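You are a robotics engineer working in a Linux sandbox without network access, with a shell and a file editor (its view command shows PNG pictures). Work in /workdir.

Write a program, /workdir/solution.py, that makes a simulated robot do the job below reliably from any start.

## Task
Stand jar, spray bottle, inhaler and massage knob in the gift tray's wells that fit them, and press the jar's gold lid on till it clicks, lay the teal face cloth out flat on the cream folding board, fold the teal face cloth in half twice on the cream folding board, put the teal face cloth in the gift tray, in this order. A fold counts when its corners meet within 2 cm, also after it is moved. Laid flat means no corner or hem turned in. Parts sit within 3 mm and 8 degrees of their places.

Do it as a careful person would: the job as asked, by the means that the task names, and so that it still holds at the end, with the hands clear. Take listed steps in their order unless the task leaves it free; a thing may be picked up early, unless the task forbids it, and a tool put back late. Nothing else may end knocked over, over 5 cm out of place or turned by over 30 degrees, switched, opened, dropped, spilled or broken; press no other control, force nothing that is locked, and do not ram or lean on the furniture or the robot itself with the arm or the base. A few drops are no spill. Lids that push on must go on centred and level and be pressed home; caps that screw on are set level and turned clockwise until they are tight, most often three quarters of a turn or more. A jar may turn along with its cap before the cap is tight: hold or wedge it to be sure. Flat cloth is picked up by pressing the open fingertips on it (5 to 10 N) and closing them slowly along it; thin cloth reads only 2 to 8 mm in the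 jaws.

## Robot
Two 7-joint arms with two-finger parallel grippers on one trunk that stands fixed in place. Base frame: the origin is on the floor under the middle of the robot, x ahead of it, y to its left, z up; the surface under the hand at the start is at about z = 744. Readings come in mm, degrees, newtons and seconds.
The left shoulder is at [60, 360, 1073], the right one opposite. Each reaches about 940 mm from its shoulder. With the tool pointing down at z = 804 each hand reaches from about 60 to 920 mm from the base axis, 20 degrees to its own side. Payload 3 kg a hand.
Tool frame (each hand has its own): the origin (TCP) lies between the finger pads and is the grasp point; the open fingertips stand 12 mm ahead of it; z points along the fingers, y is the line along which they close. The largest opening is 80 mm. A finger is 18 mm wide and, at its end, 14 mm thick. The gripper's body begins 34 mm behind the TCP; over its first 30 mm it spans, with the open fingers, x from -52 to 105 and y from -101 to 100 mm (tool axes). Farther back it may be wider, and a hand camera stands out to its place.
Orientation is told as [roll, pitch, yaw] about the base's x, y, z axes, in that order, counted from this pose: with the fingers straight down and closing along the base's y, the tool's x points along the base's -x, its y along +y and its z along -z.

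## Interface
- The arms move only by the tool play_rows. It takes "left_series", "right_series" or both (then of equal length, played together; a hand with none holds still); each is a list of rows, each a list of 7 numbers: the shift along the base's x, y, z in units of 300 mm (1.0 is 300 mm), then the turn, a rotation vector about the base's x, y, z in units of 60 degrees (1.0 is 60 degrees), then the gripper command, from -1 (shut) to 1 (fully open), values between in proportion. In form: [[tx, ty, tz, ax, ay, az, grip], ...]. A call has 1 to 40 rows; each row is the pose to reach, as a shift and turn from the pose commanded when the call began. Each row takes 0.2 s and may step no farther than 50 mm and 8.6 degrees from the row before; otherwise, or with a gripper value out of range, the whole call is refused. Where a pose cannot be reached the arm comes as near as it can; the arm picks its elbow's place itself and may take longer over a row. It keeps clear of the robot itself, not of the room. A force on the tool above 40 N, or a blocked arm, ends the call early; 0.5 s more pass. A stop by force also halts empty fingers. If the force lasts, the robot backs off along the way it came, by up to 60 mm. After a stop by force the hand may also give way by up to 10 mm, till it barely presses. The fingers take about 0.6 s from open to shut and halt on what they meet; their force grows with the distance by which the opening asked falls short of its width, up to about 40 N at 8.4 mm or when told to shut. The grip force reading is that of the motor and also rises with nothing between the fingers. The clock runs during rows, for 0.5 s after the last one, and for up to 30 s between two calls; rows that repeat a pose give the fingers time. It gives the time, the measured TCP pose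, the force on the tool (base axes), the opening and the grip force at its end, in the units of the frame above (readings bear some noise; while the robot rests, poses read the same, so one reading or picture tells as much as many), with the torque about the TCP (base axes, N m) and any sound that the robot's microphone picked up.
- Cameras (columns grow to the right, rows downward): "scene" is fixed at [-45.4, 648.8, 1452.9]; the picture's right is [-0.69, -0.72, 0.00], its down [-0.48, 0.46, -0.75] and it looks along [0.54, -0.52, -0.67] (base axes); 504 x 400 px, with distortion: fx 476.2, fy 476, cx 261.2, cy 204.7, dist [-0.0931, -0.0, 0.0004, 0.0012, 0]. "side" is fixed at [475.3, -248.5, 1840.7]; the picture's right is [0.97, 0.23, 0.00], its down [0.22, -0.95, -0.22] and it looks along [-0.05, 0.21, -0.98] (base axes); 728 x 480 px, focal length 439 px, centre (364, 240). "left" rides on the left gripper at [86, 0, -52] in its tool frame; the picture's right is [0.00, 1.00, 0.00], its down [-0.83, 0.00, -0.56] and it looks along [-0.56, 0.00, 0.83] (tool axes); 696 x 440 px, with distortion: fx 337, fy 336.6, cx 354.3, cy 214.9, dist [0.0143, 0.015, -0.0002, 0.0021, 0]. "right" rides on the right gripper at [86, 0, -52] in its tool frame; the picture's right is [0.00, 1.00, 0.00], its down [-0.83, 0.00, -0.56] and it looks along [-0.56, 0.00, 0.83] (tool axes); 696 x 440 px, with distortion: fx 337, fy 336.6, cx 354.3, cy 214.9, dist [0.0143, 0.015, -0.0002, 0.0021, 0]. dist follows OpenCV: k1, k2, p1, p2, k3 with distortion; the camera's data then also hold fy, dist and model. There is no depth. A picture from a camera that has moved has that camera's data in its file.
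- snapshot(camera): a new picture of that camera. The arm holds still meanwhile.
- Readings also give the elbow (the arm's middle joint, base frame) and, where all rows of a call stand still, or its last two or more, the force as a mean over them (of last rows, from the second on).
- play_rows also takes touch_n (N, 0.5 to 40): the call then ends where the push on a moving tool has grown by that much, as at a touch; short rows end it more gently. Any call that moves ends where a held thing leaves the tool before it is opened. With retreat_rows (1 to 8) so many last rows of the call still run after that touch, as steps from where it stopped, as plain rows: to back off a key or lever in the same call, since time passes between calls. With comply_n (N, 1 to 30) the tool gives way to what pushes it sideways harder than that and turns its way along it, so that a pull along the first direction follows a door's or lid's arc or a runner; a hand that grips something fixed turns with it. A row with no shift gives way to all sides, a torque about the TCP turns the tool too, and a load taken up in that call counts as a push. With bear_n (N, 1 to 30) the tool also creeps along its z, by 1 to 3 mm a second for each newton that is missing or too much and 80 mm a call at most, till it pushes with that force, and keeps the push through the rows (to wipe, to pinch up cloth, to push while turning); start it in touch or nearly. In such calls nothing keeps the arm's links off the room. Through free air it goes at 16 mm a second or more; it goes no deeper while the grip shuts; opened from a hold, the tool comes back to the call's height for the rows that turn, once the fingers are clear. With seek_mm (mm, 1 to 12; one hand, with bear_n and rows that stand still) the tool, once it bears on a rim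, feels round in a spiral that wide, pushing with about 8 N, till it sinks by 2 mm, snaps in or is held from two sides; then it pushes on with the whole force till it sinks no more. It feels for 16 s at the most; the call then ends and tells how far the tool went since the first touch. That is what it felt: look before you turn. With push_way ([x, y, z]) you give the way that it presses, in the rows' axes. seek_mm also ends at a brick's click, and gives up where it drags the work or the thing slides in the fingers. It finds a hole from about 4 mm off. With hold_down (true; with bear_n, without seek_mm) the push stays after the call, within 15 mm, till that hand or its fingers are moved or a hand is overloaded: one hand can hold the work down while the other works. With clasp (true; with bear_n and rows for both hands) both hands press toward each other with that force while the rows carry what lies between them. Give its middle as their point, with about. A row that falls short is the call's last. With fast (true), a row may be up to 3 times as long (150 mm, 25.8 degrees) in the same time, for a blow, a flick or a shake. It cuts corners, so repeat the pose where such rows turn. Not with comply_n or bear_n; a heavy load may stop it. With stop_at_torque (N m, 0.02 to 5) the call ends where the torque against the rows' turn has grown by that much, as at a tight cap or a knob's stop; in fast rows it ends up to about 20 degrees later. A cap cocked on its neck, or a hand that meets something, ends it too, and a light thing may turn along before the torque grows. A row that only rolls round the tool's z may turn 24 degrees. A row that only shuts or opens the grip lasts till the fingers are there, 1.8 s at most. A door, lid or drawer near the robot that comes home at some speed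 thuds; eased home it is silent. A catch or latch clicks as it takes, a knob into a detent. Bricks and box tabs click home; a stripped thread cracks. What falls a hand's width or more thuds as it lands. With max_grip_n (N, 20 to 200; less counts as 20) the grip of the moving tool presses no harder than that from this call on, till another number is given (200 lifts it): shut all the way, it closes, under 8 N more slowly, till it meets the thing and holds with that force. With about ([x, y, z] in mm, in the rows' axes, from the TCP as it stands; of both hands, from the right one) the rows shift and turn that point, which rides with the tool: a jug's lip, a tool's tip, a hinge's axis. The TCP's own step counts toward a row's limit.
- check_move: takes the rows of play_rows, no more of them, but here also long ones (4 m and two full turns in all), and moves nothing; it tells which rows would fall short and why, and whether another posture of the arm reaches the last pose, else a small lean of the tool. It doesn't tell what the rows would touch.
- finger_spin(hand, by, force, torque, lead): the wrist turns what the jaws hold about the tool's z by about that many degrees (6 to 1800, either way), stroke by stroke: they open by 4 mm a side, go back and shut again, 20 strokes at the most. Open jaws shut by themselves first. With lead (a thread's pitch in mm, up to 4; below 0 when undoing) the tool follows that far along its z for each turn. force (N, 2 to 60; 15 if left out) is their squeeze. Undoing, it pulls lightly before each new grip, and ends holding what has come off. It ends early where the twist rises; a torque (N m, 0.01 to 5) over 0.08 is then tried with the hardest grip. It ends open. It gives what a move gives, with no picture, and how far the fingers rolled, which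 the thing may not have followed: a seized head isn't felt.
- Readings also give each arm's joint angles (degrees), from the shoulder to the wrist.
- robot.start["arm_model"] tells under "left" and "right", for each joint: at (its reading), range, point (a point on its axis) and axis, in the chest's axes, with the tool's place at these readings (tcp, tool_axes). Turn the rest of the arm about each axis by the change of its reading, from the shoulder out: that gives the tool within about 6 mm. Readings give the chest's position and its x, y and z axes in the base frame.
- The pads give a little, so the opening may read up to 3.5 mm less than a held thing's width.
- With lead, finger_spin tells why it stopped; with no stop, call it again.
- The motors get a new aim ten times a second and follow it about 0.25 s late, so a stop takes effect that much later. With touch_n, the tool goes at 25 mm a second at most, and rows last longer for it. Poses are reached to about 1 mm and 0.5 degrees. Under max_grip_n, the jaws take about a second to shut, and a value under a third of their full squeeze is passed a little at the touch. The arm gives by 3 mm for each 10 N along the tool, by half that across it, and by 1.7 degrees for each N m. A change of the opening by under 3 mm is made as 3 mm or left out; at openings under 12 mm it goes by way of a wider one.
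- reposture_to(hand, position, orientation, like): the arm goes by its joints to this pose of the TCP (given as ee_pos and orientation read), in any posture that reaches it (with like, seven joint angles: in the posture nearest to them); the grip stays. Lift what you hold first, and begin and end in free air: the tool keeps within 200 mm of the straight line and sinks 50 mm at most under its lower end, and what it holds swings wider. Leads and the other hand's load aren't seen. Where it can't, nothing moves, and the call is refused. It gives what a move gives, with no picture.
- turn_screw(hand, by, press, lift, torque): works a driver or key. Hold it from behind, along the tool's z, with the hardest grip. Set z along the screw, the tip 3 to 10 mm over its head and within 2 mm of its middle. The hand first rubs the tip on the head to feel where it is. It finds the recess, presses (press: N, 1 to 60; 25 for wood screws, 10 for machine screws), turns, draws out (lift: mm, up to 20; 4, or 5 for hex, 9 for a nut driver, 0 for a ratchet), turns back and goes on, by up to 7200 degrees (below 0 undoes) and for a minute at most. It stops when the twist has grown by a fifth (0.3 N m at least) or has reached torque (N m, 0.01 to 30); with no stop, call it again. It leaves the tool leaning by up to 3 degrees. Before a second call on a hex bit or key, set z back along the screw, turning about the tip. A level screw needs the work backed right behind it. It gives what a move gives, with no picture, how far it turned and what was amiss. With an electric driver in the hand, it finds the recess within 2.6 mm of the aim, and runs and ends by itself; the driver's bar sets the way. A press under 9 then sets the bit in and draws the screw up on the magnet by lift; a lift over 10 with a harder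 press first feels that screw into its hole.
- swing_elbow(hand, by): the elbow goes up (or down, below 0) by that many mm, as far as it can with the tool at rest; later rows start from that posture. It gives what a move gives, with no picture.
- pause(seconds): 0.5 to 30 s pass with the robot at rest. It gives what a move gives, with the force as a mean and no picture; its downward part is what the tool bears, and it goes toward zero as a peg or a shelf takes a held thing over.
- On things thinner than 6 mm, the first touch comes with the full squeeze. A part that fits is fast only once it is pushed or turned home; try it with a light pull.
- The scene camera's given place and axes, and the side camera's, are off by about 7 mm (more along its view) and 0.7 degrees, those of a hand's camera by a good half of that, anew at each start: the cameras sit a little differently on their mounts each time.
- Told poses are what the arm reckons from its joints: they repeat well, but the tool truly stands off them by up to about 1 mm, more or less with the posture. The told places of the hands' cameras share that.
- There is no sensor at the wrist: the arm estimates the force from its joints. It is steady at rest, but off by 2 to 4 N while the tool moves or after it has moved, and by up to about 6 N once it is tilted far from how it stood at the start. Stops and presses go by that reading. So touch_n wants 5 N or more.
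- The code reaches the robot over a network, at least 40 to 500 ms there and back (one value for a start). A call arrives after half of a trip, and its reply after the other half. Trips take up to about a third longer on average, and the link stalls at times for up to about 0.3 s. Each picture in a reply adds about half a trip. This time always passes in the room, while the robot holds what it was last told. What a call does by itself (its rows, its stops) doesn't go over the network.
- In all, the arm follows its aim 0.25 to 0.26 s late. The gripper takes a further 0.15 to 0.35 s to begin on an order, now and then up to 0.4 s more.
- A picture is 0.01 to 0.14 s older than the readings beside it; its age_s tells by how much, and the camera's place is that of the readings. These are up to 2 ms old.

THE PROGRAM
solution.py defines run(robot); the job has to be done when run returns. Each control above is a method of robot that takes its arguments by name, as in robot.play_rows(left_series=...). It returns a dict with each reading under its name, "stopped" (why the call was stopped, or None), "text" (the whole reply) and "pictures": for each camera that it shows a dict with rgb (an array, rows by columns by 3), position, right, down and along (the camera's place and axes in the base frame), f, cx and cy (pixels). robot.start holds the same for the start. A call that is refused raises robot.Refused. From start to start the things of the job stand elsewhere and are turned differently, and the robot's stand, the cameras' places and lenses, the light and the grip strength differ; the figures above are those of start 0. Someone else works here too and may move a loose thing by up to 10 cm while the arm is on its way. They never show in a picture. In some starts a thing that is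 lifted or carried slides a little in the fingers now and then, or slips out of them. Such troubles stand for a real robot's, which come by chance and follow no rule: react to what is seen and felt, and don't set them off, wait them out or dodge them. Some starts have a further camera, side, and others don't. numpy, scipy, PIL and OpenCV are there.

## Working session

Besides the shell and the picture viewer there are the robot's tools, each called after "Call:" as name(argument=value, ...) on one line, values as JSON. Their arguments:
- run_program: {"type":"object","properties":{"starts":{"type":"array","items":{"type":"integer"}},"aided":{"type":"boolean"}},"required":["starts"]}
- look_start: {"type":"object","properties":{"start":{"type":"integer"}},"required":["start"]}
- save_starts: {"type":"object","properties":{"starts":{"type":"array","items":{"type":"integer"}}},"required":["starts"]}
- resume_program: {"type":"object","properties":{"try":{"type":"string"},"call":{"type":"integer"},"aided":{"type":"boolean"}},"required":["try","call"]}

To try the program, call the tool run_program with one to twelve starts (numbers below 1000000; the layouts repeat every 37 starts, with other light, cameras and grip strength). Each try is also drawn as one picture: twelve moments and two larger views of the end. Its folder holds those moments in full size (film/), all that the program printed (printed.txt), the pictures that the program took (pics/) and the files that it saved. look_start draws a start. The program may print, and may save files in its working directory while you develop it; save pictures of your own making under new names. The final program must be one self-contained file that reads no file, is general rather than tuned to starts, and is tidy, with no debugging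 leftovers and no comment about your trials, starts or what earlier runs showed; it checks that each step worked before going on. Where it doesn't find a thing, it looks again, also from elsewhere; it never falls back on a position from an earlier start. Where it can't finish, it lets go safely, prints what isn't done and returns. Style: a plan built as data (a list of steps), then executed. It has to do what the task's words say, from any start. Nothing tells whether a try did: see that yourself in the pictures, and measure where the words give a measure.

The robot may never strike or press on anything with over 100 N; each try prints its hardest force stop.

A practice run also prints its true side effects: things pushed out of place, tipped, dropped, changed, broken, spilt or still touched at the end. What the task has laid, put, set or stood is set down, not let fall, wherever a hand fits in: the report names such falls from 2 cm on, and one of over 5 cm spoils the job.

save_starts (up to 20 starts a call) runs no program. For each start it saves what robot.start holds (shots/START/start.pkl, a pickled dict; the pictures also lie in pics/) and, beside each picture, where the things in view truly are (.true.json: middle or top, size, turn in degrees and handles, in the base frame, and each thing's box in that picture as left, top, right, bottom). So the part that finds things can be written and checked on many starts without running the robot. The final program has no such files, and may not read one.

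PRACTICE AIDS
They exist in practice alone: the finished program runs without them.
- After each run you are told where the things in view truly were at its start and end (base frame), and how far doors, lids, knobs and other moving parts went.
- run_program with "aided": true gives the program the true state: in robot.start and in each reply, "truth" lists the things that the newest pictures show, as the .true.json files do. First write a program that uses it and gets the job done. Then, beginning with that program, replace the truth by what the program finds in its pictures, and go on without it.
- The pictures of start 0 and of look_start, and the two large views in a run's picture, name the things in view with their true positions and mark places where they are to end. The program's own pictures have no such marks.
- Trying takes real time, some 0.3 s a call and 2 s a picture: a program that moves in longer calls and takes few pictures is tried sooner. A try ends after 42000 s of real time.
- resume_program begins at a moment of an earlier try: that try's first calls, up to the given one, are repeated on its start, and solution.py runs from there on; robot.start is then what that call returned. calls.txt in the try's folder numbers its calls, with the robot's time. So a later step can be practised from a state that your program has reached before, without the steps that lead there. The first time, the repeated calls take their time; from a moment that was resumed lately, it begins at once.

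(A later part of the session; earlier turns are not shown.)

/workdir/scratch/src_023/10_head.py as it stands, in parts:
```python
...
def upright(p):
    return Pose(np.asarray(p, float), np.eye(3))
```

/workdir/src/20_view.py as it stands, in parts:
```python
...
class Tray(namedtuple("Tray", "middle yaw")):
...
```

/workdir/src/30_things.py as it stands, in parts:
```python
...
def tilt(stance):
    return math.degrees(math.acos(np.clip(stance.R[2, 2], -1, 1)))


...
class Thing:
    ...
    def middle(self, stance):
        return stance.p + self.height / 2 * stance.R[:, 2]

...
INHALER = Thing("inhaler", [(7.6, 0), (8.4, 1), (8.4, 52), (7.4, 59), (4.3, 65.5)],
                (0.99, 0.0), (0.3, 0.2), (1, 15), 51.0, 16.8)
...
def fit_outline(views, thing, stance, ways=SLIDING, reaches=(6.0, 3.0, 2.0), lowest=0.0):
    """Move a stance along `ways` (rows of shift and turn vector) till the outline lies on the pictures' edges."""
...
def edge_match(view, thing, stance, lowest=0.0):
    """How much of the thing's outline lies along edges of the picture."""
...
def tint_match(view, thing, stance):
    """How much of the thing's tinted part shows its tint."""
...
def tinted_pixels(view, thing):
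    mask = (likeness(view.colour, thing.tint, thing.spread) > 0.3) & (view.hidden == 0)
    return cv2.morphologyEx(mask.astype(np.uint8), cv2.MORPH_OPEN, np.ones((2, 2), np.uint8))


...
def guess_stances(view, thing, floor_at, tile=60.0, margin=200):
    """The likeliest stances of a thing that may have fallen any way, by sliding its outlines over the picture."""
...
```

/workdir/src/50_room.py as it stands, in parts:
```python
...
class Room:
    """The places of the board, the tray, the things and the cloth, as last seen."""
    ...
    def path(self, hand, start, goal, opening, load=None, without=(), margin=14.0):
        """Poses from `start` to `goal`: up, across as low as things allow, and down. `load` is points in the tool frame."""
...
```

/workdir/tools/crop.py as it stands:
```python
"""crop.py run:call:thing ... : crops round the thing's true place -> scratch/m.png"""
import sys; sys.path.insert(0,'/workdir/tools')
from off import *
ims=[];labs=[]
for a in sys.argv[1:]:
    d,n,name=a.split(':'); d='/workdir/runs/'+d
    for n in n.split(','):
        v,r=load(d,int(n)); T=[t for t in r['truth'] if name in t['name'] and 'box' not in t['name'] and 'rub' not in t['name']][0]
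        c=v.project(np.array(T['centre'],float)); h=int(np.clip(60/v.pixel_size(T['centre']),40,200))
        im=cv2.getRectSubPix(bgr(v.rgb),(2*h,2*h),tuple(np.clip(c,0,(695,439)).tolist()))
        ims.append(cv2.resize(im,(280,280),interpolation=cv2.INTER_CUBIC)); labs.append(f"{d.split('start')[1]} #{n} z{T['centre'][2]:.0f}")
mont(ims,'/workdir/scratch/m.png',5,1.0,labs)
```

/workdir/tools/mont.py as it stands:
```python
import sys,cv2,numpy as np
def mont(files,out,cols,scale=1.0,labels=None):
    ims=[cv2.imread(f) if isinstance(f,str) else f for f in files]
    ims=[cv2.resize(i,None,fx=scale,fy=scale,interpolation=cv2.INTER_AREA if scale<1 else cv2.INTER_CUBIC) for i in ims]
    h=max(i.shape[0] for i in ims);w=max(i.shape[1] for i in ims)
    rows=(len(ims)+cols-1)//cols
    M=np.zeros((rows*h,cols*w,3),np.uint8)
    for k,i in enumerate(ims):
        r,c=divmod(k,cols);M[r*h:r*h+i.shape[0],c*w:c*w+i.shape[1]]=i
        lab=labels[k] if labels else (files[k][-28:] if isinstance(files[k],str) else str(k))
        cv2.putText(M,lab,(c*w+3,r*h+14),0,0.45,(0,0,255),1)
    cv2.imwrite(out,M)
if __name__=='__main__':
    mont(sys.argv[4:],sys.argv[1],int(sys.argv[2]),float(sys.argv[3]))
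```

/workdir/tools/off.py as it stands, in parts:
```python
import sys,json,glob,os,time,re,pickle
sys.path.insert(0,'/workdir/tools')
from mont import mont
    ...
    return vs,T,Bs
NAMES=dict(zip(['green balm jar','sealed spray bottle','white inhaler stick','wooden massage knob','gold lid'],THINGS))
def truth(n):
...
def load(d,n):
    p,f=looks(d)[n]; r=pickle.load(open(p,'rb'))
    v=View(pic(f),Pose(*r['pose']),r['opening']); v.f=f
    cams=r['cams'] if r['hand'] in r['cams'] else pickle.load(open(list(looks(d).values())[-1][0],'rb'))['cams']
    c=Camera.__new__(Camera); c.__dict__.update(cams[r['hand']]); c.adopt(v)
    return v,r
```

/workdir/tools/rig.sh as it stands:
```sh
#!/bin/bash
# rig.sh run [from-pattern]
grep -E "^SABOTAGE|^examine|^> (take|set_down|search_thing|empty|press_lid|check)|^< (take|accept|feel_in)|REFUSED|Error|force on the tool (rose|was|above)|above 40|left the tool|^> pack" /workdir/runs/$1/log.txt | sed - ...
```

View /workdir/scratch/m.png

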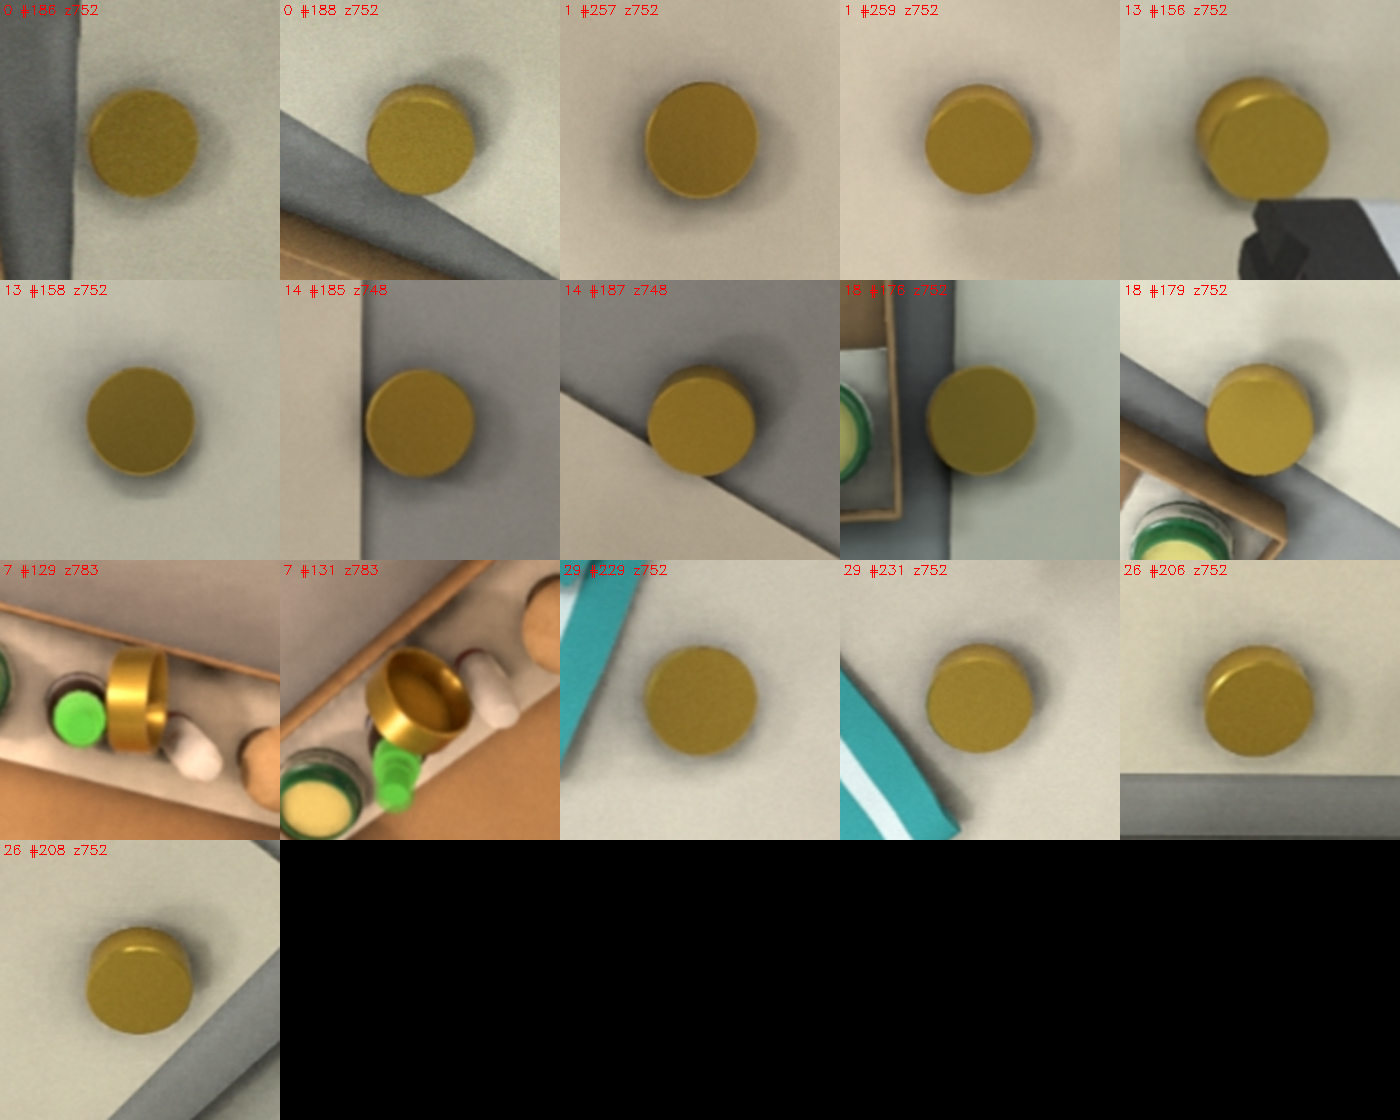

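```bash
cd /workdir; for s in 0 1 4 7 13 14 18 22 26 29 31 33; do echo "== $s"; tools/rig.sh 025_start$s 9000 | tr ';' '\n' | awk '/^pack/{if(f)print s; s="";f=0} /SABOT|left the|above 40|^search/{f=1} {s=s";"$0} END{if(f)print s}' | sed -E 's/G\([0-9]+,(l|r)[a-z]+,/\1(/g; s/take [a-z]+ //g; s/search_thing [a-z]+/S/g; s/set_down \[[^]]*\]/down/g; s/SABOTAGE [a-z]+/SAB/; s/;press_lid.*//; s/examine/ex/g; s/\.[0-9]//g' | grep -v "^;pack lid" | cut -c1-420; done
```

```text
== 0
;pack jar;l(25,50);+;SAB 24 31 [ 460 -187 844];S;ex 2 [ 475 -108 761] 16 -58;r(0,30);-;l(0,30);+;down;S;ex 2 [ 478 -114 761] 11 -85;r(0,0);+;down;r(0,50);+;in:True;acc:True
;pack inhaler;l(0,0);+;SAB 19 24 [ 473. -160 853];S;ex 2 [529 -38 751] 92 66;l(22,-113);+;down;l(0,-50);S;ex 2 [390 25 776] 0 165;+;in:True;acc:True
== 1
;pack jar;l(25,-20);+;down;r(0,40);+;SAB 9 13 [ 727 -144 840];S;ex 2 [680 -82 763] 9 -129;l(0,-40);+;down;r(0,40);+;in:True;acc:True
;pack bottle;l(0,0);+;down;r(0,40);+;SAB 10 14 [ 731 -188 852];S;ex 2 [ 708 -152 785. ] 2 173;r(0,20);+;down;r(0,40);+;in:True;acc:True
;pack knob;l(40,0);+;down;r(0,40);+;SAB 16 18 [ 780 -354. 873];S;ex 2 [ 717 -285 759] 81 179;r(12,-0);+;down;r(0,40);+;in:True;acc:True
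== 4
;pack inhaler;l(0,10);+;down;#54 left the tool;S;ex 2 [591 96 750] 88 -92;l(-50,-92);+;down;r(0,40);-;r(0,40);+;SAB 10 16 [ 671. -102 861];S;ex 2 [665 -81 755] 93 -24;empty_hands
== 7
;pack inhaler;l(0,10);+;SAB 8 23 [698. 276 816];S;ex 2 [687 298 751] 92 -110;l(22,69);+;down;r(0,40);+;in:True;acc:True
== 13
;pack bottle;l(0,20);+;SAB 22 27 [580 -22 857];S;ex 2 [517 25 756] 89 -175;l(12,4);+;down;l(0,-40);+;in:True;acc:True
;pack knob;l(10,10);+;SAB 11 33 [514 369 821];S;ex 2 [549 429 755] 78 -16;l(-35,-16);+;down;r(0,50);+;in:True;acc:True
== 14
;pack bottle;l(0,30);+;SAB 8 20 [576 385 824];S;ex 2 [535 366. 757] 88 -74;l(-50,-74);+;down;r(0,60);+;in:True;acc:True
;pack inhaler;l(0,30);+;SAB 24 31 [660 118 866];S;ex 2 [627 199 750] 90 132;l(22,-47);+;down;l(0,-20);+;in:True;acc:True
;pack knob;l(0,20);+;SAB 20 26 [662 78. 886. ];S;ex 2 [664 152 759] 76 82;l(0,-97);+;down;l(0,-20);+;in:True;acc:True
== 18
;pack jar;l(0,20);+;SAB 14 20 [634 93 839];S;ex 2 [648 159 762] 18 -146;l(0,-60);+;down;r(0,50);+;in:True;acc:True
;pack knob;l(10,20);+;SAB 20 31 [646 70 843];S;ex 2 [697 132 760] 74 49;r(22,49);+;down;S;ex 2 [527 50 761] 80 40;l(12,-139);+;down;r(0,50);+;in:True;acc:True
== 22
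;pack bottle;r(10,40);+;SAB 10 17 [733 -39 841];S;ex 2 [718 2 783] 1 -167;r(10,30);+;in:True;acc:True
== 26
;pack bottle;l(10,10);+;SAB 16 21 [734 104 852];S;ex 2 [763 120 759] 98 -50;l(0,-50);+;down;S;ex 2 [544 277 757] 89 -9;l(-50,-9);+;down;r(0,50);+;in:True;acc:True
;pack inhaler;l(0,20);+;down;r(0,50);+;SAB 12 15 [756 -62. 886];S;ex 2 [708 -14 778] 0 -44;r(0,30);S;ex 2 [708 -14 779] 0 -34;+;in:True;acc:True
== 29
;pack jar;l(25,10);+;SAB 24 31 [ 581 -129 844];S;ex 2 [603 -74 762] 24 136;l(0,-43);+;down;r(0,40);-;r(0,40);+;in:True;acc:True
;pack knob;l(0,-20);S;ex 2 [559 334 771. ] 19 -134;-;l(0,-40);S;ex 2 [555 330 770. ] 0 94;-;l(0,-20);S;ex 2 [559. 334 771] 19 -134;-;l(0,-40);S;ex 2 [555 330 770] 0 172;-;l(0,-20);S;ex 2 [558 334 771] 19 -132;-;l(0,-40);S;ex 2 [555 330 770] 0 105;-;l(0,-20);S;ex 2 [557 332 769] 9 -137;-;l(0,-40);S;ex 2 [555 330 770] 0 116;-;l(0,-20);S;ex 2 [557 332 770. ] 9 -137;-;l(0,-40);S;ex 2 [555 330 770] 0 98;-;l(0,-20);+;SAB 8
== 31
;pack jar;l(0,20);+;down;r(0,40);+;#36 left the tool;SAB 10 14 [ 672 -153 842. ];S;ex 2 [567 -49 763] 0 -33;r(0,30);+;in:True;acc:True
;pack bottle;l(25,20);+;down;r(10,40);+;SAB 9 15 [ 640 -151 843];S;ex 2 [ 662 -126 757] 88 -19;r(12,160);+;down;r(10,40);+;in:True;acc:True
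;pack inhaler;l(0,10);+;down;r(0,40);+;SAB 13 19 [ 689 -244 877];S;empty_hands
== 33
;pack bottle;l(25,10);+;SAB 17 22 [729 33 856];S;ex 2 [730 -1 769] 49 -92;empty_hands
```

```bash
cd /workdir; grep -nE "^#[0-9]+ look|SABOTAGE inh" runs/025_start31/log.txt | awk '/SABOTAGE/{f=1} f' | cut -d' ' -f1 | cut -d'#' -f2 | head -24 | tr '\n' ','; echo; n=$(grep -E "^#[0-9]+ look|SABOTAGE inh" runs/025_start31/log.txt | awk '/SABOTAGE/{f=1;next} f{print substr($1,2)}' | head -5 | paste -sd,); k=$(grep -E "^#[0-9]+ look|^> pack mass" runs/025_start29/log.txt | awk '/pack/{f=1;next} f{print substr($1,2)}' | head -3 | paste -sd,);  b=$(grep -E "^#[0-9]+ look" runs/025_start33/log.txt | tail -1 | cut -d' ' -f1 | tr -d '#'); c=$(grep -E "^#[0-9]+ look" runs/025_start4/log.txt | tail -1 | cut -d' ' -f1 | tr -d '#'); python3 tools/crop.py 025_start31:$n:inhaler 025_start29:$k:knob 025_start33:$b:spray 025_start4:$c:inhaler; for s in 0 13 26; do grep -B3 -E "above 40|rose above|over 40|force on the tool (was|exceeded)" runs/025_start$s/log.txt | cut -c1-230 | head -5; done; grep -h "stopped in" runs/025_*/log.txt | sed 's/.*hand): //' | cut -c1-60 | sort | uniq -c
```

```text
264:SABOTAGE,150,152,154,156,158,161,163,165,167,170,172,174,176,178,181,183,185,187,
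     91 the force on the tool changed by as much as was asked; the c
      3 the force on the tool passed its limit at 40 N (the readings
      3 the held thing left the tool; the commanded pose is now the 
```

View /workdir/scratch/m.png

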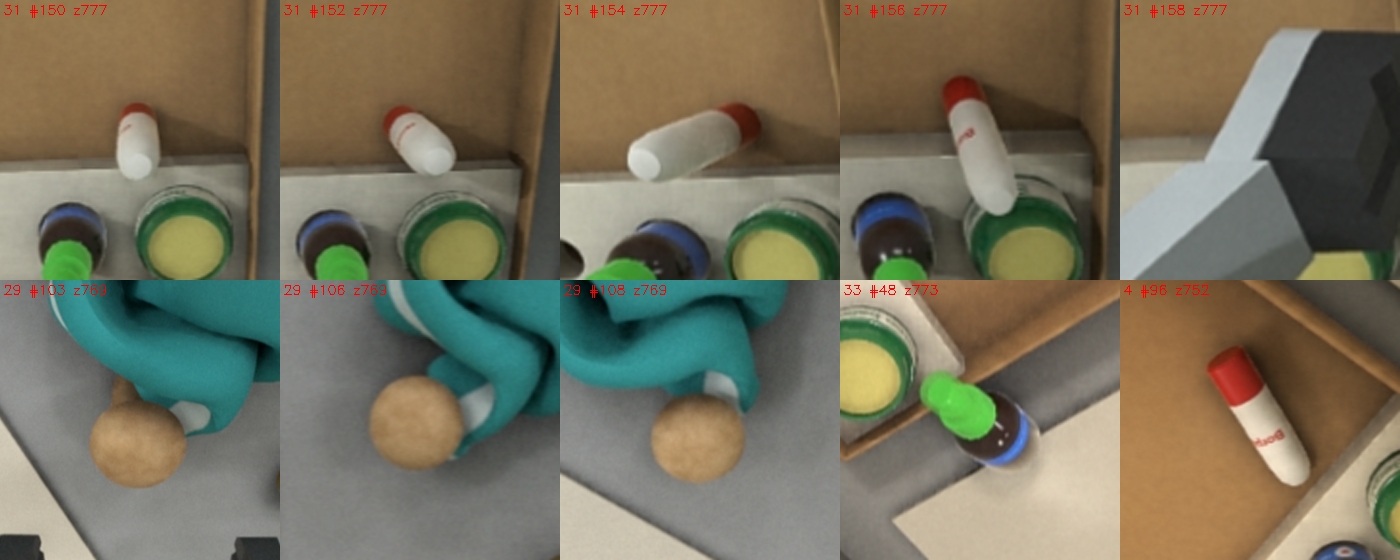

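```bash
cd /workdir; grep -E "^examine|^> examine|^#[0-9]+ look|SABOTAGE inh" runs/025_start31/log.txt | awk '/SABOTAGE/{f=1;next} f' | head -12 | cut -c1-100 | tr '\n' ';'; echo; for s in 0 13 26; do grep -B4 -A1 "passed its limit" runs/025_start$s/log.txt | cut -c1-170; echo; done
cat > scratch/t54.py <<'E'
import sys; sys.path.insert(0,'/workdir/tools')
from off import *
d='/workdir/runs/025_start31'
for n in (150,154):
    v,r=load(d,n); room=Room(r['board']); room.tray=Tray(*r['tray'])
    T=[t for t in r['truth'] if 'inhaler stick' in t['name']][0]; s=upright([*T['centre'][:2],744])
    s=fit_outline([v],INHALER,s); print(n,s.p,edge_match(v,INHALER,s),tint_match(v,INHALER,s),tinted_pixels(v,INHALER).sum())
    print([(INHALER.middle(g).round(),round(tilt(g))) for g in guess_stances(v,INHALER,room.floor_at)])
E
python3 scratch/t54.py
```

```text
#150 look right;> examine View inhaler;#152 look right;> examine View inhaler;#154 look right;> examine View inhaler;#156 look right;> examine View inhaler;#158 look right;> examine View inhaler;#161 look left;> examine View inhaler;
#40 [76.2 +14s] 20  L [479.9, -113.1, 830.9] [0.0, 0.2, 29.8] w53.0 g0.0 F[0.0, 1.4, -0.3] J[32, 35, 17, 108, -15, 39, 88] 
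#41 look left
#42 [77.4 +3s] 2  L [478.2, -113.7, 803.6] [0.1, -0.3, 30.3] w53.0 g0.0 F[-0.8, 0.3, 2.1] J[34, 38, 15, 108, -17, 36, 90] 
#43 [78.7 +4s] 1 {'touch_n': 9} L [477.7, -113.9, 785.3] [-0.1, 0.1, 29.8] w53.0 g0.2 F[0.0, 1.5, 1.7] J[34, 40, 15, 107, -17, 35, 89] 
#44 [79.7 +4s] 1  L [477.4, -113.7, 785.4] [0.1, 0.1, 29.8] w43.3 g0.3 F[-1.2, 0.5, -0.8] J[34, 40, 15, 107, -17, 35, 89] stopped in row 1 (left hand): the force on the t
#45 look left

> note_tray View spray bottle
< note_tray True
> feel_in [ 571.8 -160.2  760.2] 16.20
#70 [116.6 +5s] 3  L [572.5, -159.9, 817.6] [0.2, 0.1, -60.0] w19.4 g31.8 F[-0.5, -0.3, 0.9] J[14, 62, 46, 77, -48, 60, 8] 
#71 [118.3 +8s] 2 {'touch_n': 6} L [571.3, -160.1, 796.8] [0.0, 0.0, -60.0] w19.4 g32.6 F[-0.2, -2.0, 0.0] J[13, 65, 46, 77, -50, 59, 8] stopped in row 2 (left hand): the
depth [-0.6  0.1  0.3]

#82 [125.8 +10s] 19  R [541.7, 154.5, 867.9] [-0.1, 0.2, 49.7] w35.9 g0.0 F[0.6, 0.6, 0.5] J[34, 42, 16, 88, -14, 51, 5] 
#83 look right
#84 [127.1 +2s] 2  R [542.0, 159.3, 841.9] [0.2, -0.2, 50.2] w35.9 g0.1 F[0.6, -0.5, 0.7] J[34, 45, 16, 88, -15, 49, 5] 
#85 [129.4 +6s] 3 {'touch_n': 9} R [543.1, 158.3, 794.6] [0.2, -0.2, 50.2] w35.9 g0.1 F[1.5, 0.5, 0.5] J[35, 50, 15, 86, -16, 45, 5] 
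#86 [130.4 +3s] 1  R [542.9, 158.6, 796.8] [-0.1, 0.2, 50.2] w20.6 g35.3 F[-0.5, -0.6, 3.4] J[35, 50, 14, 86, -16, 46, 5] stopped in row 1 (right hand): the force on the 
#87 look right

150 [ 695.46 -247.97  744.  ] 1.0 0.0 0
[]
154 [ 695.69 -248.63  744.  ] 0.8895705521472392 0.0 0
[]
```

```bash
cd /workdir; wc -l src/*; cat tools/build.sh; cat src/10_head.py src/20_view.py
```

```text
   142 src/10_head.py
   303 src/20_view.py
   271 src/30_things.py
   156 src/35_cloth.py
   159 src/40_arms.py
   215 src/50_room.py
   210 src/60_job.py
   297 src/65_rigid.py
   316 src/70_fold.py
    39 src/90_run.py
  2108 total
#!/bin/bash
# build.sh final | build.sh [extra files]
cd /workdir
if [ "$1" = final ]; then cat src/*.py | grep -v '#DBG$' > solution.py; else cat src/*.py dev/debug.py "$@" > solution.py; fi
python3 -c "import ast;ast.parse(open('/workdir/solution.py').read())" && python3 -c "
import sys;sys.path.insert(0,'/workdir');import solution" && wc -l solution.py
python3 -m pyflakes solution.py 2>/dev/null | head
"""Pack a gift tray: four things into their wells, the lid onto the jar, and a face cloth
that is spread on the folding board, folded twice and laid into the tray's compartment.

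Lengths are in mm, angles in degrees, all in the robot's base frame.
"""
import contextlib
import functools
import itertools
import math
from collections import namedtuple

import cv2
import numpy as np
from scipy import ndimage
from scipy.optimize import least_squares
from scipy.spatial import cKDTree
from scipy.spatial.transform import Rotation

HANDS = ("left", "right")
OTHER = {"left": "right", "right": "left"}
SIDE = {"left": 1, "right": -1}
UP = np.array([0.0, 0.0, 1.0])

# Measures of the workplace, from the board's middle.
TABLE_Z = 740.0
BOARD_Z = 744.0
BOARD_HALF = 183.0
EDGE_BLOOM = 1.7                            # the bright board looks this much wider
TABLE_LOW, TABLE_HIGH = np.array([-220.0, -475.0]), np.array([220.0, 505.0])
WALL_X = 228.0
KEEP_OUT = (((-170, 605), (230, 1100), 1010), ((-450, 530), (-210, 1100), 830),
            ((15, -1000), (230, -495), 1010), ((-230, -1000), (15, -530), 830))

# Measures of the tray, in its own frame: x along the row of wells, y toward that row.
TRAY_HALF = np.array([103.0, 134.0])
TRAY_WALL = 4.0
TRAY_FLOOR_Z, INSERT_Z, RIM_Z = 744.0, 760.2, 770.0
INSERT_FROM = 65.0
COMPARTMENT, COMPARTMENT_HALF = np.array([0.0, -33.0]), np.array([98.0, 97.0])
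WELLS = {"jar": (-69.8, 98.2, 22.5), "spray bottle": (-16.9, 98.2, 15.8),
         "inhaler": (28.1, 98.2, 9.2), "massage knob": (72.1, 98.2, 12.7)}

# Measures of the robot; those of a hand are in its tool frame.
SHOULDER = {"left": np.array([60.0, 360.0, 1073.0]), "right": np.array([60.0, -360.0, 1073.0])}
UPPER_ARM, FOREARM, WRIST_OFFSET, WRIST_BACK = 326.6, 392.8, 88.0, 207.0
CAMERA_SPOT = np.array([86.0, 0.0, -52.0])
CAMERA_TILT = 34.0
PAD_SPOT = np.array([0.3, 44.8, 1.4])       # the middle of what the camera sees of an open finger's pad
FINGERTIP = 12.0

Pose = namedtuple("Pose", "p R")            # a place and axes (columns)


class Trouble(Exception):
    """A step cannot be completed."""


# ---------------------------------------------------------------- geometry

def first(option):
    return option[0]


def unit(v):
    v = np.asarray(v, float)
    return v / max(np.linalg.norm(v), 1e-9)


def dist(a, b):
    return float(np.linalg.norm(np.subtract(a, b)))


def at_height(xy, z):
    xy = np.asarray(xy, float)[..., :2]
    return np.concatenate([xy, np.full(xy.shape[:-1] + (1,), float(z))], -1)


def heading(v):
    return math.degrees(math.atan2(v[1], v[0]))


def direction(angle):
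    return np.array([math.cos(math.radians(angle)), math.sin(math.radians(angle))])


def across(v):
    return np.array([-v[1], v[0]])


def spin(angle):
    return np.column_stack([direction(angle), direction(angle + 90)])


def wrap(angle, period=360.0):
    return (angle + period / 2) % period - period / 2


def ring(n):
    a = np.arange(n) * 2 * math.pi / n
    return np.column_stack([np.cos(a), np.sin(a)])


def disc(radius):
    return cv2.getStructuringElement(cv2.MORPH_ELLIPSE, (2 * int(radius) + 1,) * 2)


def turn(axis, angle):
    return Rotation.from_rotvec(unit(axis) * math.radians(angle)).as_matrix()


def tool(yaw=0.0, pitch=0.0, roll=0.0):
    """The tool's axes for an orientation; a negative pitch points the fingers ahead."""
    return Rotation.from_euler("xyz", [roll, pitch, yaw], degrees=True).as_matrix() * [-1, 1, -1]


def angles_of(R):
    """Yaw, pitch and roll of the tool's axes."""
    return Rotation.from_matrix(R * [-1, 1, -1]).as_euler("xyz", degrees=True)[::-1]


def shifted(pose, by):
    return Pose(pose.p + by, pose.R)


def between(a, b, share):
    return Pose(a.p + (b.p - a.p) * share, tool(*(angles_of(a.R) * (1 - share) + angles_of(b.R) * share)))


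def turn_between(a, b):
    return math.degrees(Rotation.from_matrix(b.R @ a.R.T).magnitude())


def relative(frame, pose):
    return Pose((pose.p - frame.p) @ frame.R, frame.R.T @ pose.R)


def absolute(frame, pose):
    return Pose(frame.p + frame.R @ pose.p, frame.R @ pose.R)


def upright(p):
    return Pose(np.asarray(p, float), np.eye(3))


# ---------------------------------------------------------------- pictures

def colour_of(rgb):
    """Per pixel the logarithms of red to green, of blue to green and of the brightness."""
    r, g, b = np.moveaxis(np.log(rgb.astype(np.float32) + 8), -1, 0)
    return np.stack([r - g, b - g, (r + g + b) / 3], -1)


def likeness(colour, tint, spread):
    """1 where a colour has this tint, falling to 0 away from it."""
    return np.exp(-0.5 * (((colour[..., :2] - np.float32(tint)) / np.float32(spread)) ** 2).sum(-1))


class View:
    """A picture of a hand's camera. Once that is calibrated, colours are told against the board's cream."""

    def __init__(self, picture, hand_pose, opening):
        self.rgb = np.ascontiguousarray(picture["rgb"], np.uint8)
        self.colour = cv2.GaussianBlur(colour_of(self.rgb), (0, 0), 0.7)
        self.hand = hand_pose
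        u, _, vt = np.linalg.svd(np.array([picture[k] for k in ("right", "down", "along")], float).T)
        self.told = Pose(np.array(picture["position"], float), u @ vt)
        self.place, self.axes = self.told
        self.lens = np.array([[picture["f"], 0, picture["cx"]],
                              [0, picture.get("fy", picture["f"]), picture["cy"]], [0, 0, 1.0]])
        self.distortion = np.array(picture.get("dist", [0] * 5), float)
        self.opening = opening
        self.hide_fingers(6.0)

    def correct(self, offset, mount):
        """Correct the told camera by an offset in the base frame and a shift and turn in its own axes."""
        self.place = self.told.p - offset + self.told.R @ mount[:3]
        self.axes = self.told.R @ Rotation.from_rotvec(np.radians(mount[3:])).as_matrix()

    def tool_point(self, point):
        return self.hand.p + point @ self.hand.R.T

    def project(self, points):
        points = np.asarray(points, float)
        c = (points.reshape(-1, 3) - self.place) @ self.axes
        x, y = np.clip(c[:, :2] / np.maximum(c[:, 2:], 0.01), -1.6, 1.6).T
        k1, k2, p1, p2, k3 = self.distortion
        r2 = x * x + y * y
        gain = 1 + r2 * (k1 + r2 * (k2 + r2 * k3))
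        u = x * gain + 2 * p1 * x * y + p2 * (r2 + 2 * x * x)
        v = y * gain + p1 * (r2 + 2 * y * y) + 2 * p2 * x * y
        pixels = np.column_stack([u, v]) * np.diag(self.lens)[:2] + self.lens[:2, 2]
        return pixels.reshape(points.shape[:-1] + (2,))

    def rays(self, pixels):
        flat = cv2.undistortPoints(np.asarray(pixels, float).reshape(-1, 1, 2), self.lens, self.distortion)
        return np.column_stack([flat.reshape(-1, 2), np.ones(len(flat))]) @ self.axes.T

    def on_plane(self, pixels, z):
        """Where the rays through these pixels meet the height z."""
        rays = self.rays(pixels)
        return self.place[:2] + rays[:, :2] * ((z - self.place[2]) / np.minimum(rays[:, 2:], -1e-3))

    def slopes(self):
        """Per pixel the gradients of the colour, scaled to about 1 at a clear edge."""
        colour = self.colour * np.float32([1.5, 1.5, 1])
        gradients = np.dstack([ndimage.gaussian_filter(colour, (1.2, 1.2, 0), order=order) for order in ((0, 1, 0), (1, 0, 0))])
        return gradients / np.sqrt((gradients ** 2).sum(-1, keepdims=True) + 0.02 ** 2)

    def grain(self):
        """Per pixel the direction across the edge, as a vector at twice its angle."""
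        u, v = self.slopes[..., :3], self.slopes[..., 3:]
        return np.dstack([(u * u - v * v).sum(-1), 2 * (u * v).sum(-1)])

    def pixel_size(self, point):
        return dist(point, self.place) / self.lens[0, 0]

    def sample(self, points, image=None):
        """The colours at a 2-D array of points, and where these are in plain sight."""
        pixels = self.project(points).astype(np.float32)
        u, v = pixels[..., 0], pixels[..., 1]
        values = cv2.remap(self.colour if image is None else image, u, v, cv2.INTER_LINEAR)
        hidden = cv2.remap(self.hidden, u, v, cv2.INTER_NEAREST, borderMode=cv2.BORDER_CONSTANT, borderValue=1)
        return values, hidden == 0

    @contextlib.contextmanager
    def without(self, stances):
        """Meanwhile the picture does not count where these things cover it."""
        before = self.hidden.copy()
        for thing, stance in stances.items():
            thing.shadow(self, stance, self.hidden)
        yield
        self.hidden = before

    def hide_fingers(self, margin):
        self.hidden = np.ones(self.rgb.shape[:2], np.uint8)
        self.hidden[2:-2, 2:-2] = 0
        sections = ((-margin, FINGERTIP + margin), (14 + margin, FINGERTIP + margin), (-margin, -30), (32, -30))
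        for side in (-1, 1):
            corners = np.array([[x, side * (self.opening / 2 + y), z] for x in (-9 - margin, 9 + margin) for y, z in sections])
            hull = cv2.convexHull(np.round(self.project(self.tool_point(corners))).astype(np.int32))
            cv2.fillConvexPoly(self.hidden, hull, 1)


class Plan:
    """A view redrawn from above at one height: rows run along x, columns along y."""

    def __init__(self, view, low, high, z, step=1.0):
        self.low, self.step = np.array(low, float), step
        self.grid = np.stack(np.meshgrid(np.arange(low[0], high[0], step), np.arange(low[1], high[1], step),
                                         indexing="ij"), -1)
        self.colour, self.seen = view.sample(at_height(self.grid, z))

    def cell(self, xy):
        return (np.asarray(xy, float) - self.low) / self.step

    def place(self, cell):
        return self.low + np.asarray(cell, float) * self.step

    def read(self, image, xy):
        return ndimage.map_coordinates(image, np.moveaxis(self.cell(xy), -1, 0), order=1, mode="constant")


def find_edges(view, points, outward, reach, least):
    """From each point look along `outward` for the steepest fall in brightness.

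    Returns the pixels of these edges and which of the points have a clear one.
    """
    offsets = np.linspace(-reach, reach, 49)
    values, seen = view.sample(points[:, None] + outward[:, None] * offsets[:, None], view.rgb.astype(np.float32))
    level = values.mean(-1)
    fall = -ndimage.gaussian_filter1d(level, 1.5, axis=1, order=1, mode="nearest")
    fall[~ndimage.minimum_filter1d(seen, 11, axis=1)] = 0
    best = np.clip(fall.argmax(1), 1, len(offsets) - 2)
    rows = np.arange(len(points))
    before, peak, after = (fall[rows, best + k] for k in (-1, 0, 1))
    fine = np.clip(0.5 * (before - after) / np.minimum(before - 2 * peak + after, -1e-6), -1, 1)
    offset = (best + fine) * (offsets[1] - offsets[0]) - reach
    inner, outer = level[rows, np.maximum(best - 5, 0)], level[rows, np.minimum(best + 5, len(offsets) - 1)]
    clear = (before > 0) & (after > 0) & (inner - outer > least * inner) & (np.abs(offset) < 0.9 * reach)
    return view.project(points + outward * offset[:, None]), clear


# ---------------------------------------------------------------- the board and the cameras' mounts

def find_board(views):
    """The middle of the bright square, roughly, or None."""
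    step, total = 3.0, 0.0
    half = round(BOARD_HALF / step)
    for view in views:
        plan = Plan(view, (100, -600), (1150, 950), BOARD_Z, step)
        clear = ndimage.minimum_filter(plan.seen, 7)
        sides = []
        for axis in (0, 1):
            rise = np.where(clear, ndimage.gaussian_filter1d(plan.colour[..., 2], 1.5, axis=axis, order=1), 0)
            line = ndimage.uniform_filter1d(rise.clip(-0.04, 0.04), 2 * half, axis=1 - axis) / 0.04
            sides += [np.roll(line, half, axis), -np.roll(line, -half, axis)]
        total = np.maximum(total, np.array(sides))
    score = total.sum(0) + 2 * total.min(0)
    best = np.unravel_index(score.argmax(), score.shape)
    return plan.place(best) if score[best] > 2.0 else None


def board_edges(view, board, reach):
    """Pixels on the board's rim, and the outward direction (degrees from the board's x) of their side."""
    angles = np.repeat([0, 90, 180, 270], 30)
    normals = np.array([direction(board[2] + a) for a in angles])
    along = np.tile(np.linspace(-0.94, 0.94, 30), 4)[:, None] * (normals @ spin(-90))
    points = at_height(board[:2] + BOARD_HALF * (normals + along), BOARD_Z)
    pixels, clear = find_edges(view, points, at_height(normals, 0), reach, 0.08)
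    clear &= (normals @ (view.place[:2] - board[:2])) < BOARD_HALF + 20      # no side face in sight
    return pixels[clear], angles[clear]


def find_pads(views):
    """The middles (pixels) of the open fingers' dark pads, which stay put from picture to picture, or None."""
    level = np.median([view.colour[..., 2] for view in views], 0).astype(np.float32)
    found = []
    for side in (-1, 1):
        u, v = np.round(views[0].project(views[0].tool_point(PAD_SPOT * (1, side, 1)))).astype(int)
        left, top = max(u - 90, 0), v - 100
        window = level[top:v + 100, left:u + 90]
        smooth = cv2.blur(window, (25, 25))
        seed = np.unravel_index(smooth.argmin(), smooth.shape)
        dark = window < (smooth[seed] + np.percentile(window, 60)) / 2
        labels = ndimage.label(cv2.morphologyEx(dark.astype(np.uint8), cv2.MORPH_OPEN, disc(4)))[0]
        rows, columns = np.nonzero((labels == labels[seed]) & (labels > 0))
        if not 2500 < len(rows) < 9000:
            return None
        found.append([left + columns.mean(), top + rows.mean()])
    return np.array(found)


class Camera:
    """A hand camera's mount and colour cast, fitted to its pictures of the board and of its own fingers."""

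    def __init__(self, views, middle):
        self.offset = np.median([view.told.p - view.tool_point(CAMERA_SPOT) for view in views], 0)
        pads = find_pads(views)
        expected = np.array([0, 0, 0, 0, 0, 0, *middle, 0, EDGE_BLOOM])
        doubt = np.array([3, 3, 6, 0.35, 0.35, 0.35, 20, 20, 0.5, 0.4])

        def misfit(values, edges):
            parts = [(values - expected) / doubt]
            for view, (pixels, angles) in zip(views, edges):
                view.correct(self.offset, values[:6])
                if len(pixels):
                    a = np.radians(values[8] + angles)
                    x, y = (view.on_plane(pixels, BOARD_Z) - values[6:8]).T
                    parts.append(x * np.cos(a) + y * np.sin(a) - BOARD_HALF - values[9])
                if pads is not None:
                    parts.append((view.project(view.tool_point(PAD_SPOT * [[1, -1, 1], [1, 1, 1]])) - pads).ravel() / 1.5)
            return np.concatenate(parts)

        values = expected
        for reach in (20.0, 8.0):
            edges = [board_edges(view, values[6:9], reach) for view in views]
            values = least_squares(misfit, values, args=(edges,), loss="soft_l1", f_scale=reach / 8, max_nfev=20).x
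            left_over = np.abs(misfit(values, edges))
        self.mount, self.board = values[:6], values[6:8]
        self.fits = pads is not None and len(left_over) > 100 and np.median(left_over) < 0.8
        samples = [view.sample(at_height(self.board + 110 * ring(24), BOARD_Z)[None]) for view in views]
        self.cream = np.median(np.vstack([values[seen] for values, seen in samples]), 0)

    def adopt(self, view):
        view.correct(self.offset, self.mount)
        view.colour -= self.cream
        view.hide_fingers(2.5)
        return view


# ---------------------------------------------------------------- the tray

WOOD = (0.19, -0.26), (0.07, 0.09)      # a tint and its spread
TEAL = (-0.96, 0.08), (0.36, 0.22)


class Tray(namedtuple("Tray", "middle yaw")):
    def point(self, xy):
        return self.middle + np.asarray(xy, float)[..., :2] @ spin(self.yaw).T

    def local(self, xy):
        return (np.asarray(xy, float)[..., :2] - self.middle) @ spin(self.yaw)

    def covers(self, xy, margin=0.0):
        return bool((np.abs(self.local(xy)) < TRAY_HALF + margin).all())

    def well(self, name):
        return at_height(self.point(WELLS[name]), TRAY_FLOOR_Z)


def sight_tray(view, low, high):
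    """The tray, roughly, by its brown compartment and rim around the pale insert, or None."""
    step = 4.0
    plan = Plan(view, low - 60, high + 60, INSERT_Z, step)
    on_table = ((plan.grid > low - 10) & (plan.grid < high + 10)).all(-1)
    brown = (likeness(plan.colour, *WOOD) > 0.2) & on_table & plan.seen
    if brown.sum() < 300:
        return None
    pale = (likeness(plan.colour, (0, 0), (0.06, 0.06)) > 0.3) & (plan.colour[..., 2] > np.median(plan.colour[brown, 2]) + 0.25)
    rows, columns = (slice(max(c.min() - 40, 0), c.max() + 40) for c in np.nonzero(brown))
    bare = plan.seen & (likeness(plan.colour, *TEAL) < 0.3)
    maps = [((2.0 * m - 1) * bare)[rows, columns].astype(np.float32) for m in (brown, pale)]
    offsets = np.stack(np.meshgrid(*[np.arange(-48, 49) * step] * 2, indexing="ij"), -1)
    best = (1.0, None)
    for yaw in np.arange(-180, 180, 4.0):
        x, y = np.moveaxis(offsets @ spin(yaw), -1, 0)
        beyond = np.maximum(np.abs(x) - TRAY_HALF[0], np.abs(y) - TRAY_HALF[1])
        solid = np.all([np.hypot(x - u, y - v) > radius for u, v, radius in WELLS.values()], 0)
        insert = (y > INSERT_FROM) & (beyond < -5) & solid
        rim = (y > INSERT_FROM) & (beyond >= -5) & (beyond < 1)
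        compartment, around = (y < INSERT_FROM - 4) & (beyond < 0), (beyond > 4) & (beyond < 24)
        patterns = (0.5 * (compartment / compartment.sum() - around / around.sum() + rim / rim.sum()),
                    0.7 * insert / insert.sum())
        score = sum(cv2.filter2D(m, -1, p.astype(np.float32), borderType=cv2.BORDER_CONSTANT) for m, p in zip(maps, patterns))
        if score.max() > best[0]:
            cell = np.unravel_index(score.argmax(), score.shape)
            best = score.max(), Tray(plan.place(np.add(cell, (rows.start, columns.start))), yaw)
    return best[1]


def fit_wells(view, tray, names):
    """Fit the tray to the rims of these empty wells, the first of them above all. None if that one isn't seen."""
    wells = np.repeat([WELLS[name] for name in names], 36, 0)
    outward = np.tile(ring(36), (len(names), 1))
    weight = np.where(np.arange(len(wells)) < 36, 1.0, 0.5)
    for reach in (9.0, 5.0, 3.0):
        rims = at_height(tray.point(wells) + outward * wells[:, 2:], INSERT_Z)
        pixels, clear = find_edges(view, rims, at_height(-outward, 0), reach, 0.1)
        if clear.sum() < 12:
            return None
        rims, start = view.on_plane(pixels, INSERT_Z), tray

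        def moved(change):
            turned = Tray(start.middle, start.yaw + change[2])
            return Tray(start.middle + change[:2] + start.point(wells[0]) - turned.point(wells[0]), turned.yaw)

        def gaps(change):
            return np.linalg.norm(rims - moved(change).point(wells), axis=1) - wells[:, 2]

        change = least_squares(lambda c: np.append((gaps(c) * weight)[clear], c[2] * 0.3), np.zeros(3),
                               loss="cauchy", f_scale=reach / 6, max_nfev=15).x
        tray, hits = moved(change), clear & (np.abs(gaps(change)) < 0.4 + view.pixel_size(tray.well(names[0])))
    return tray if hits[:36].sum() >= 18 else None
```

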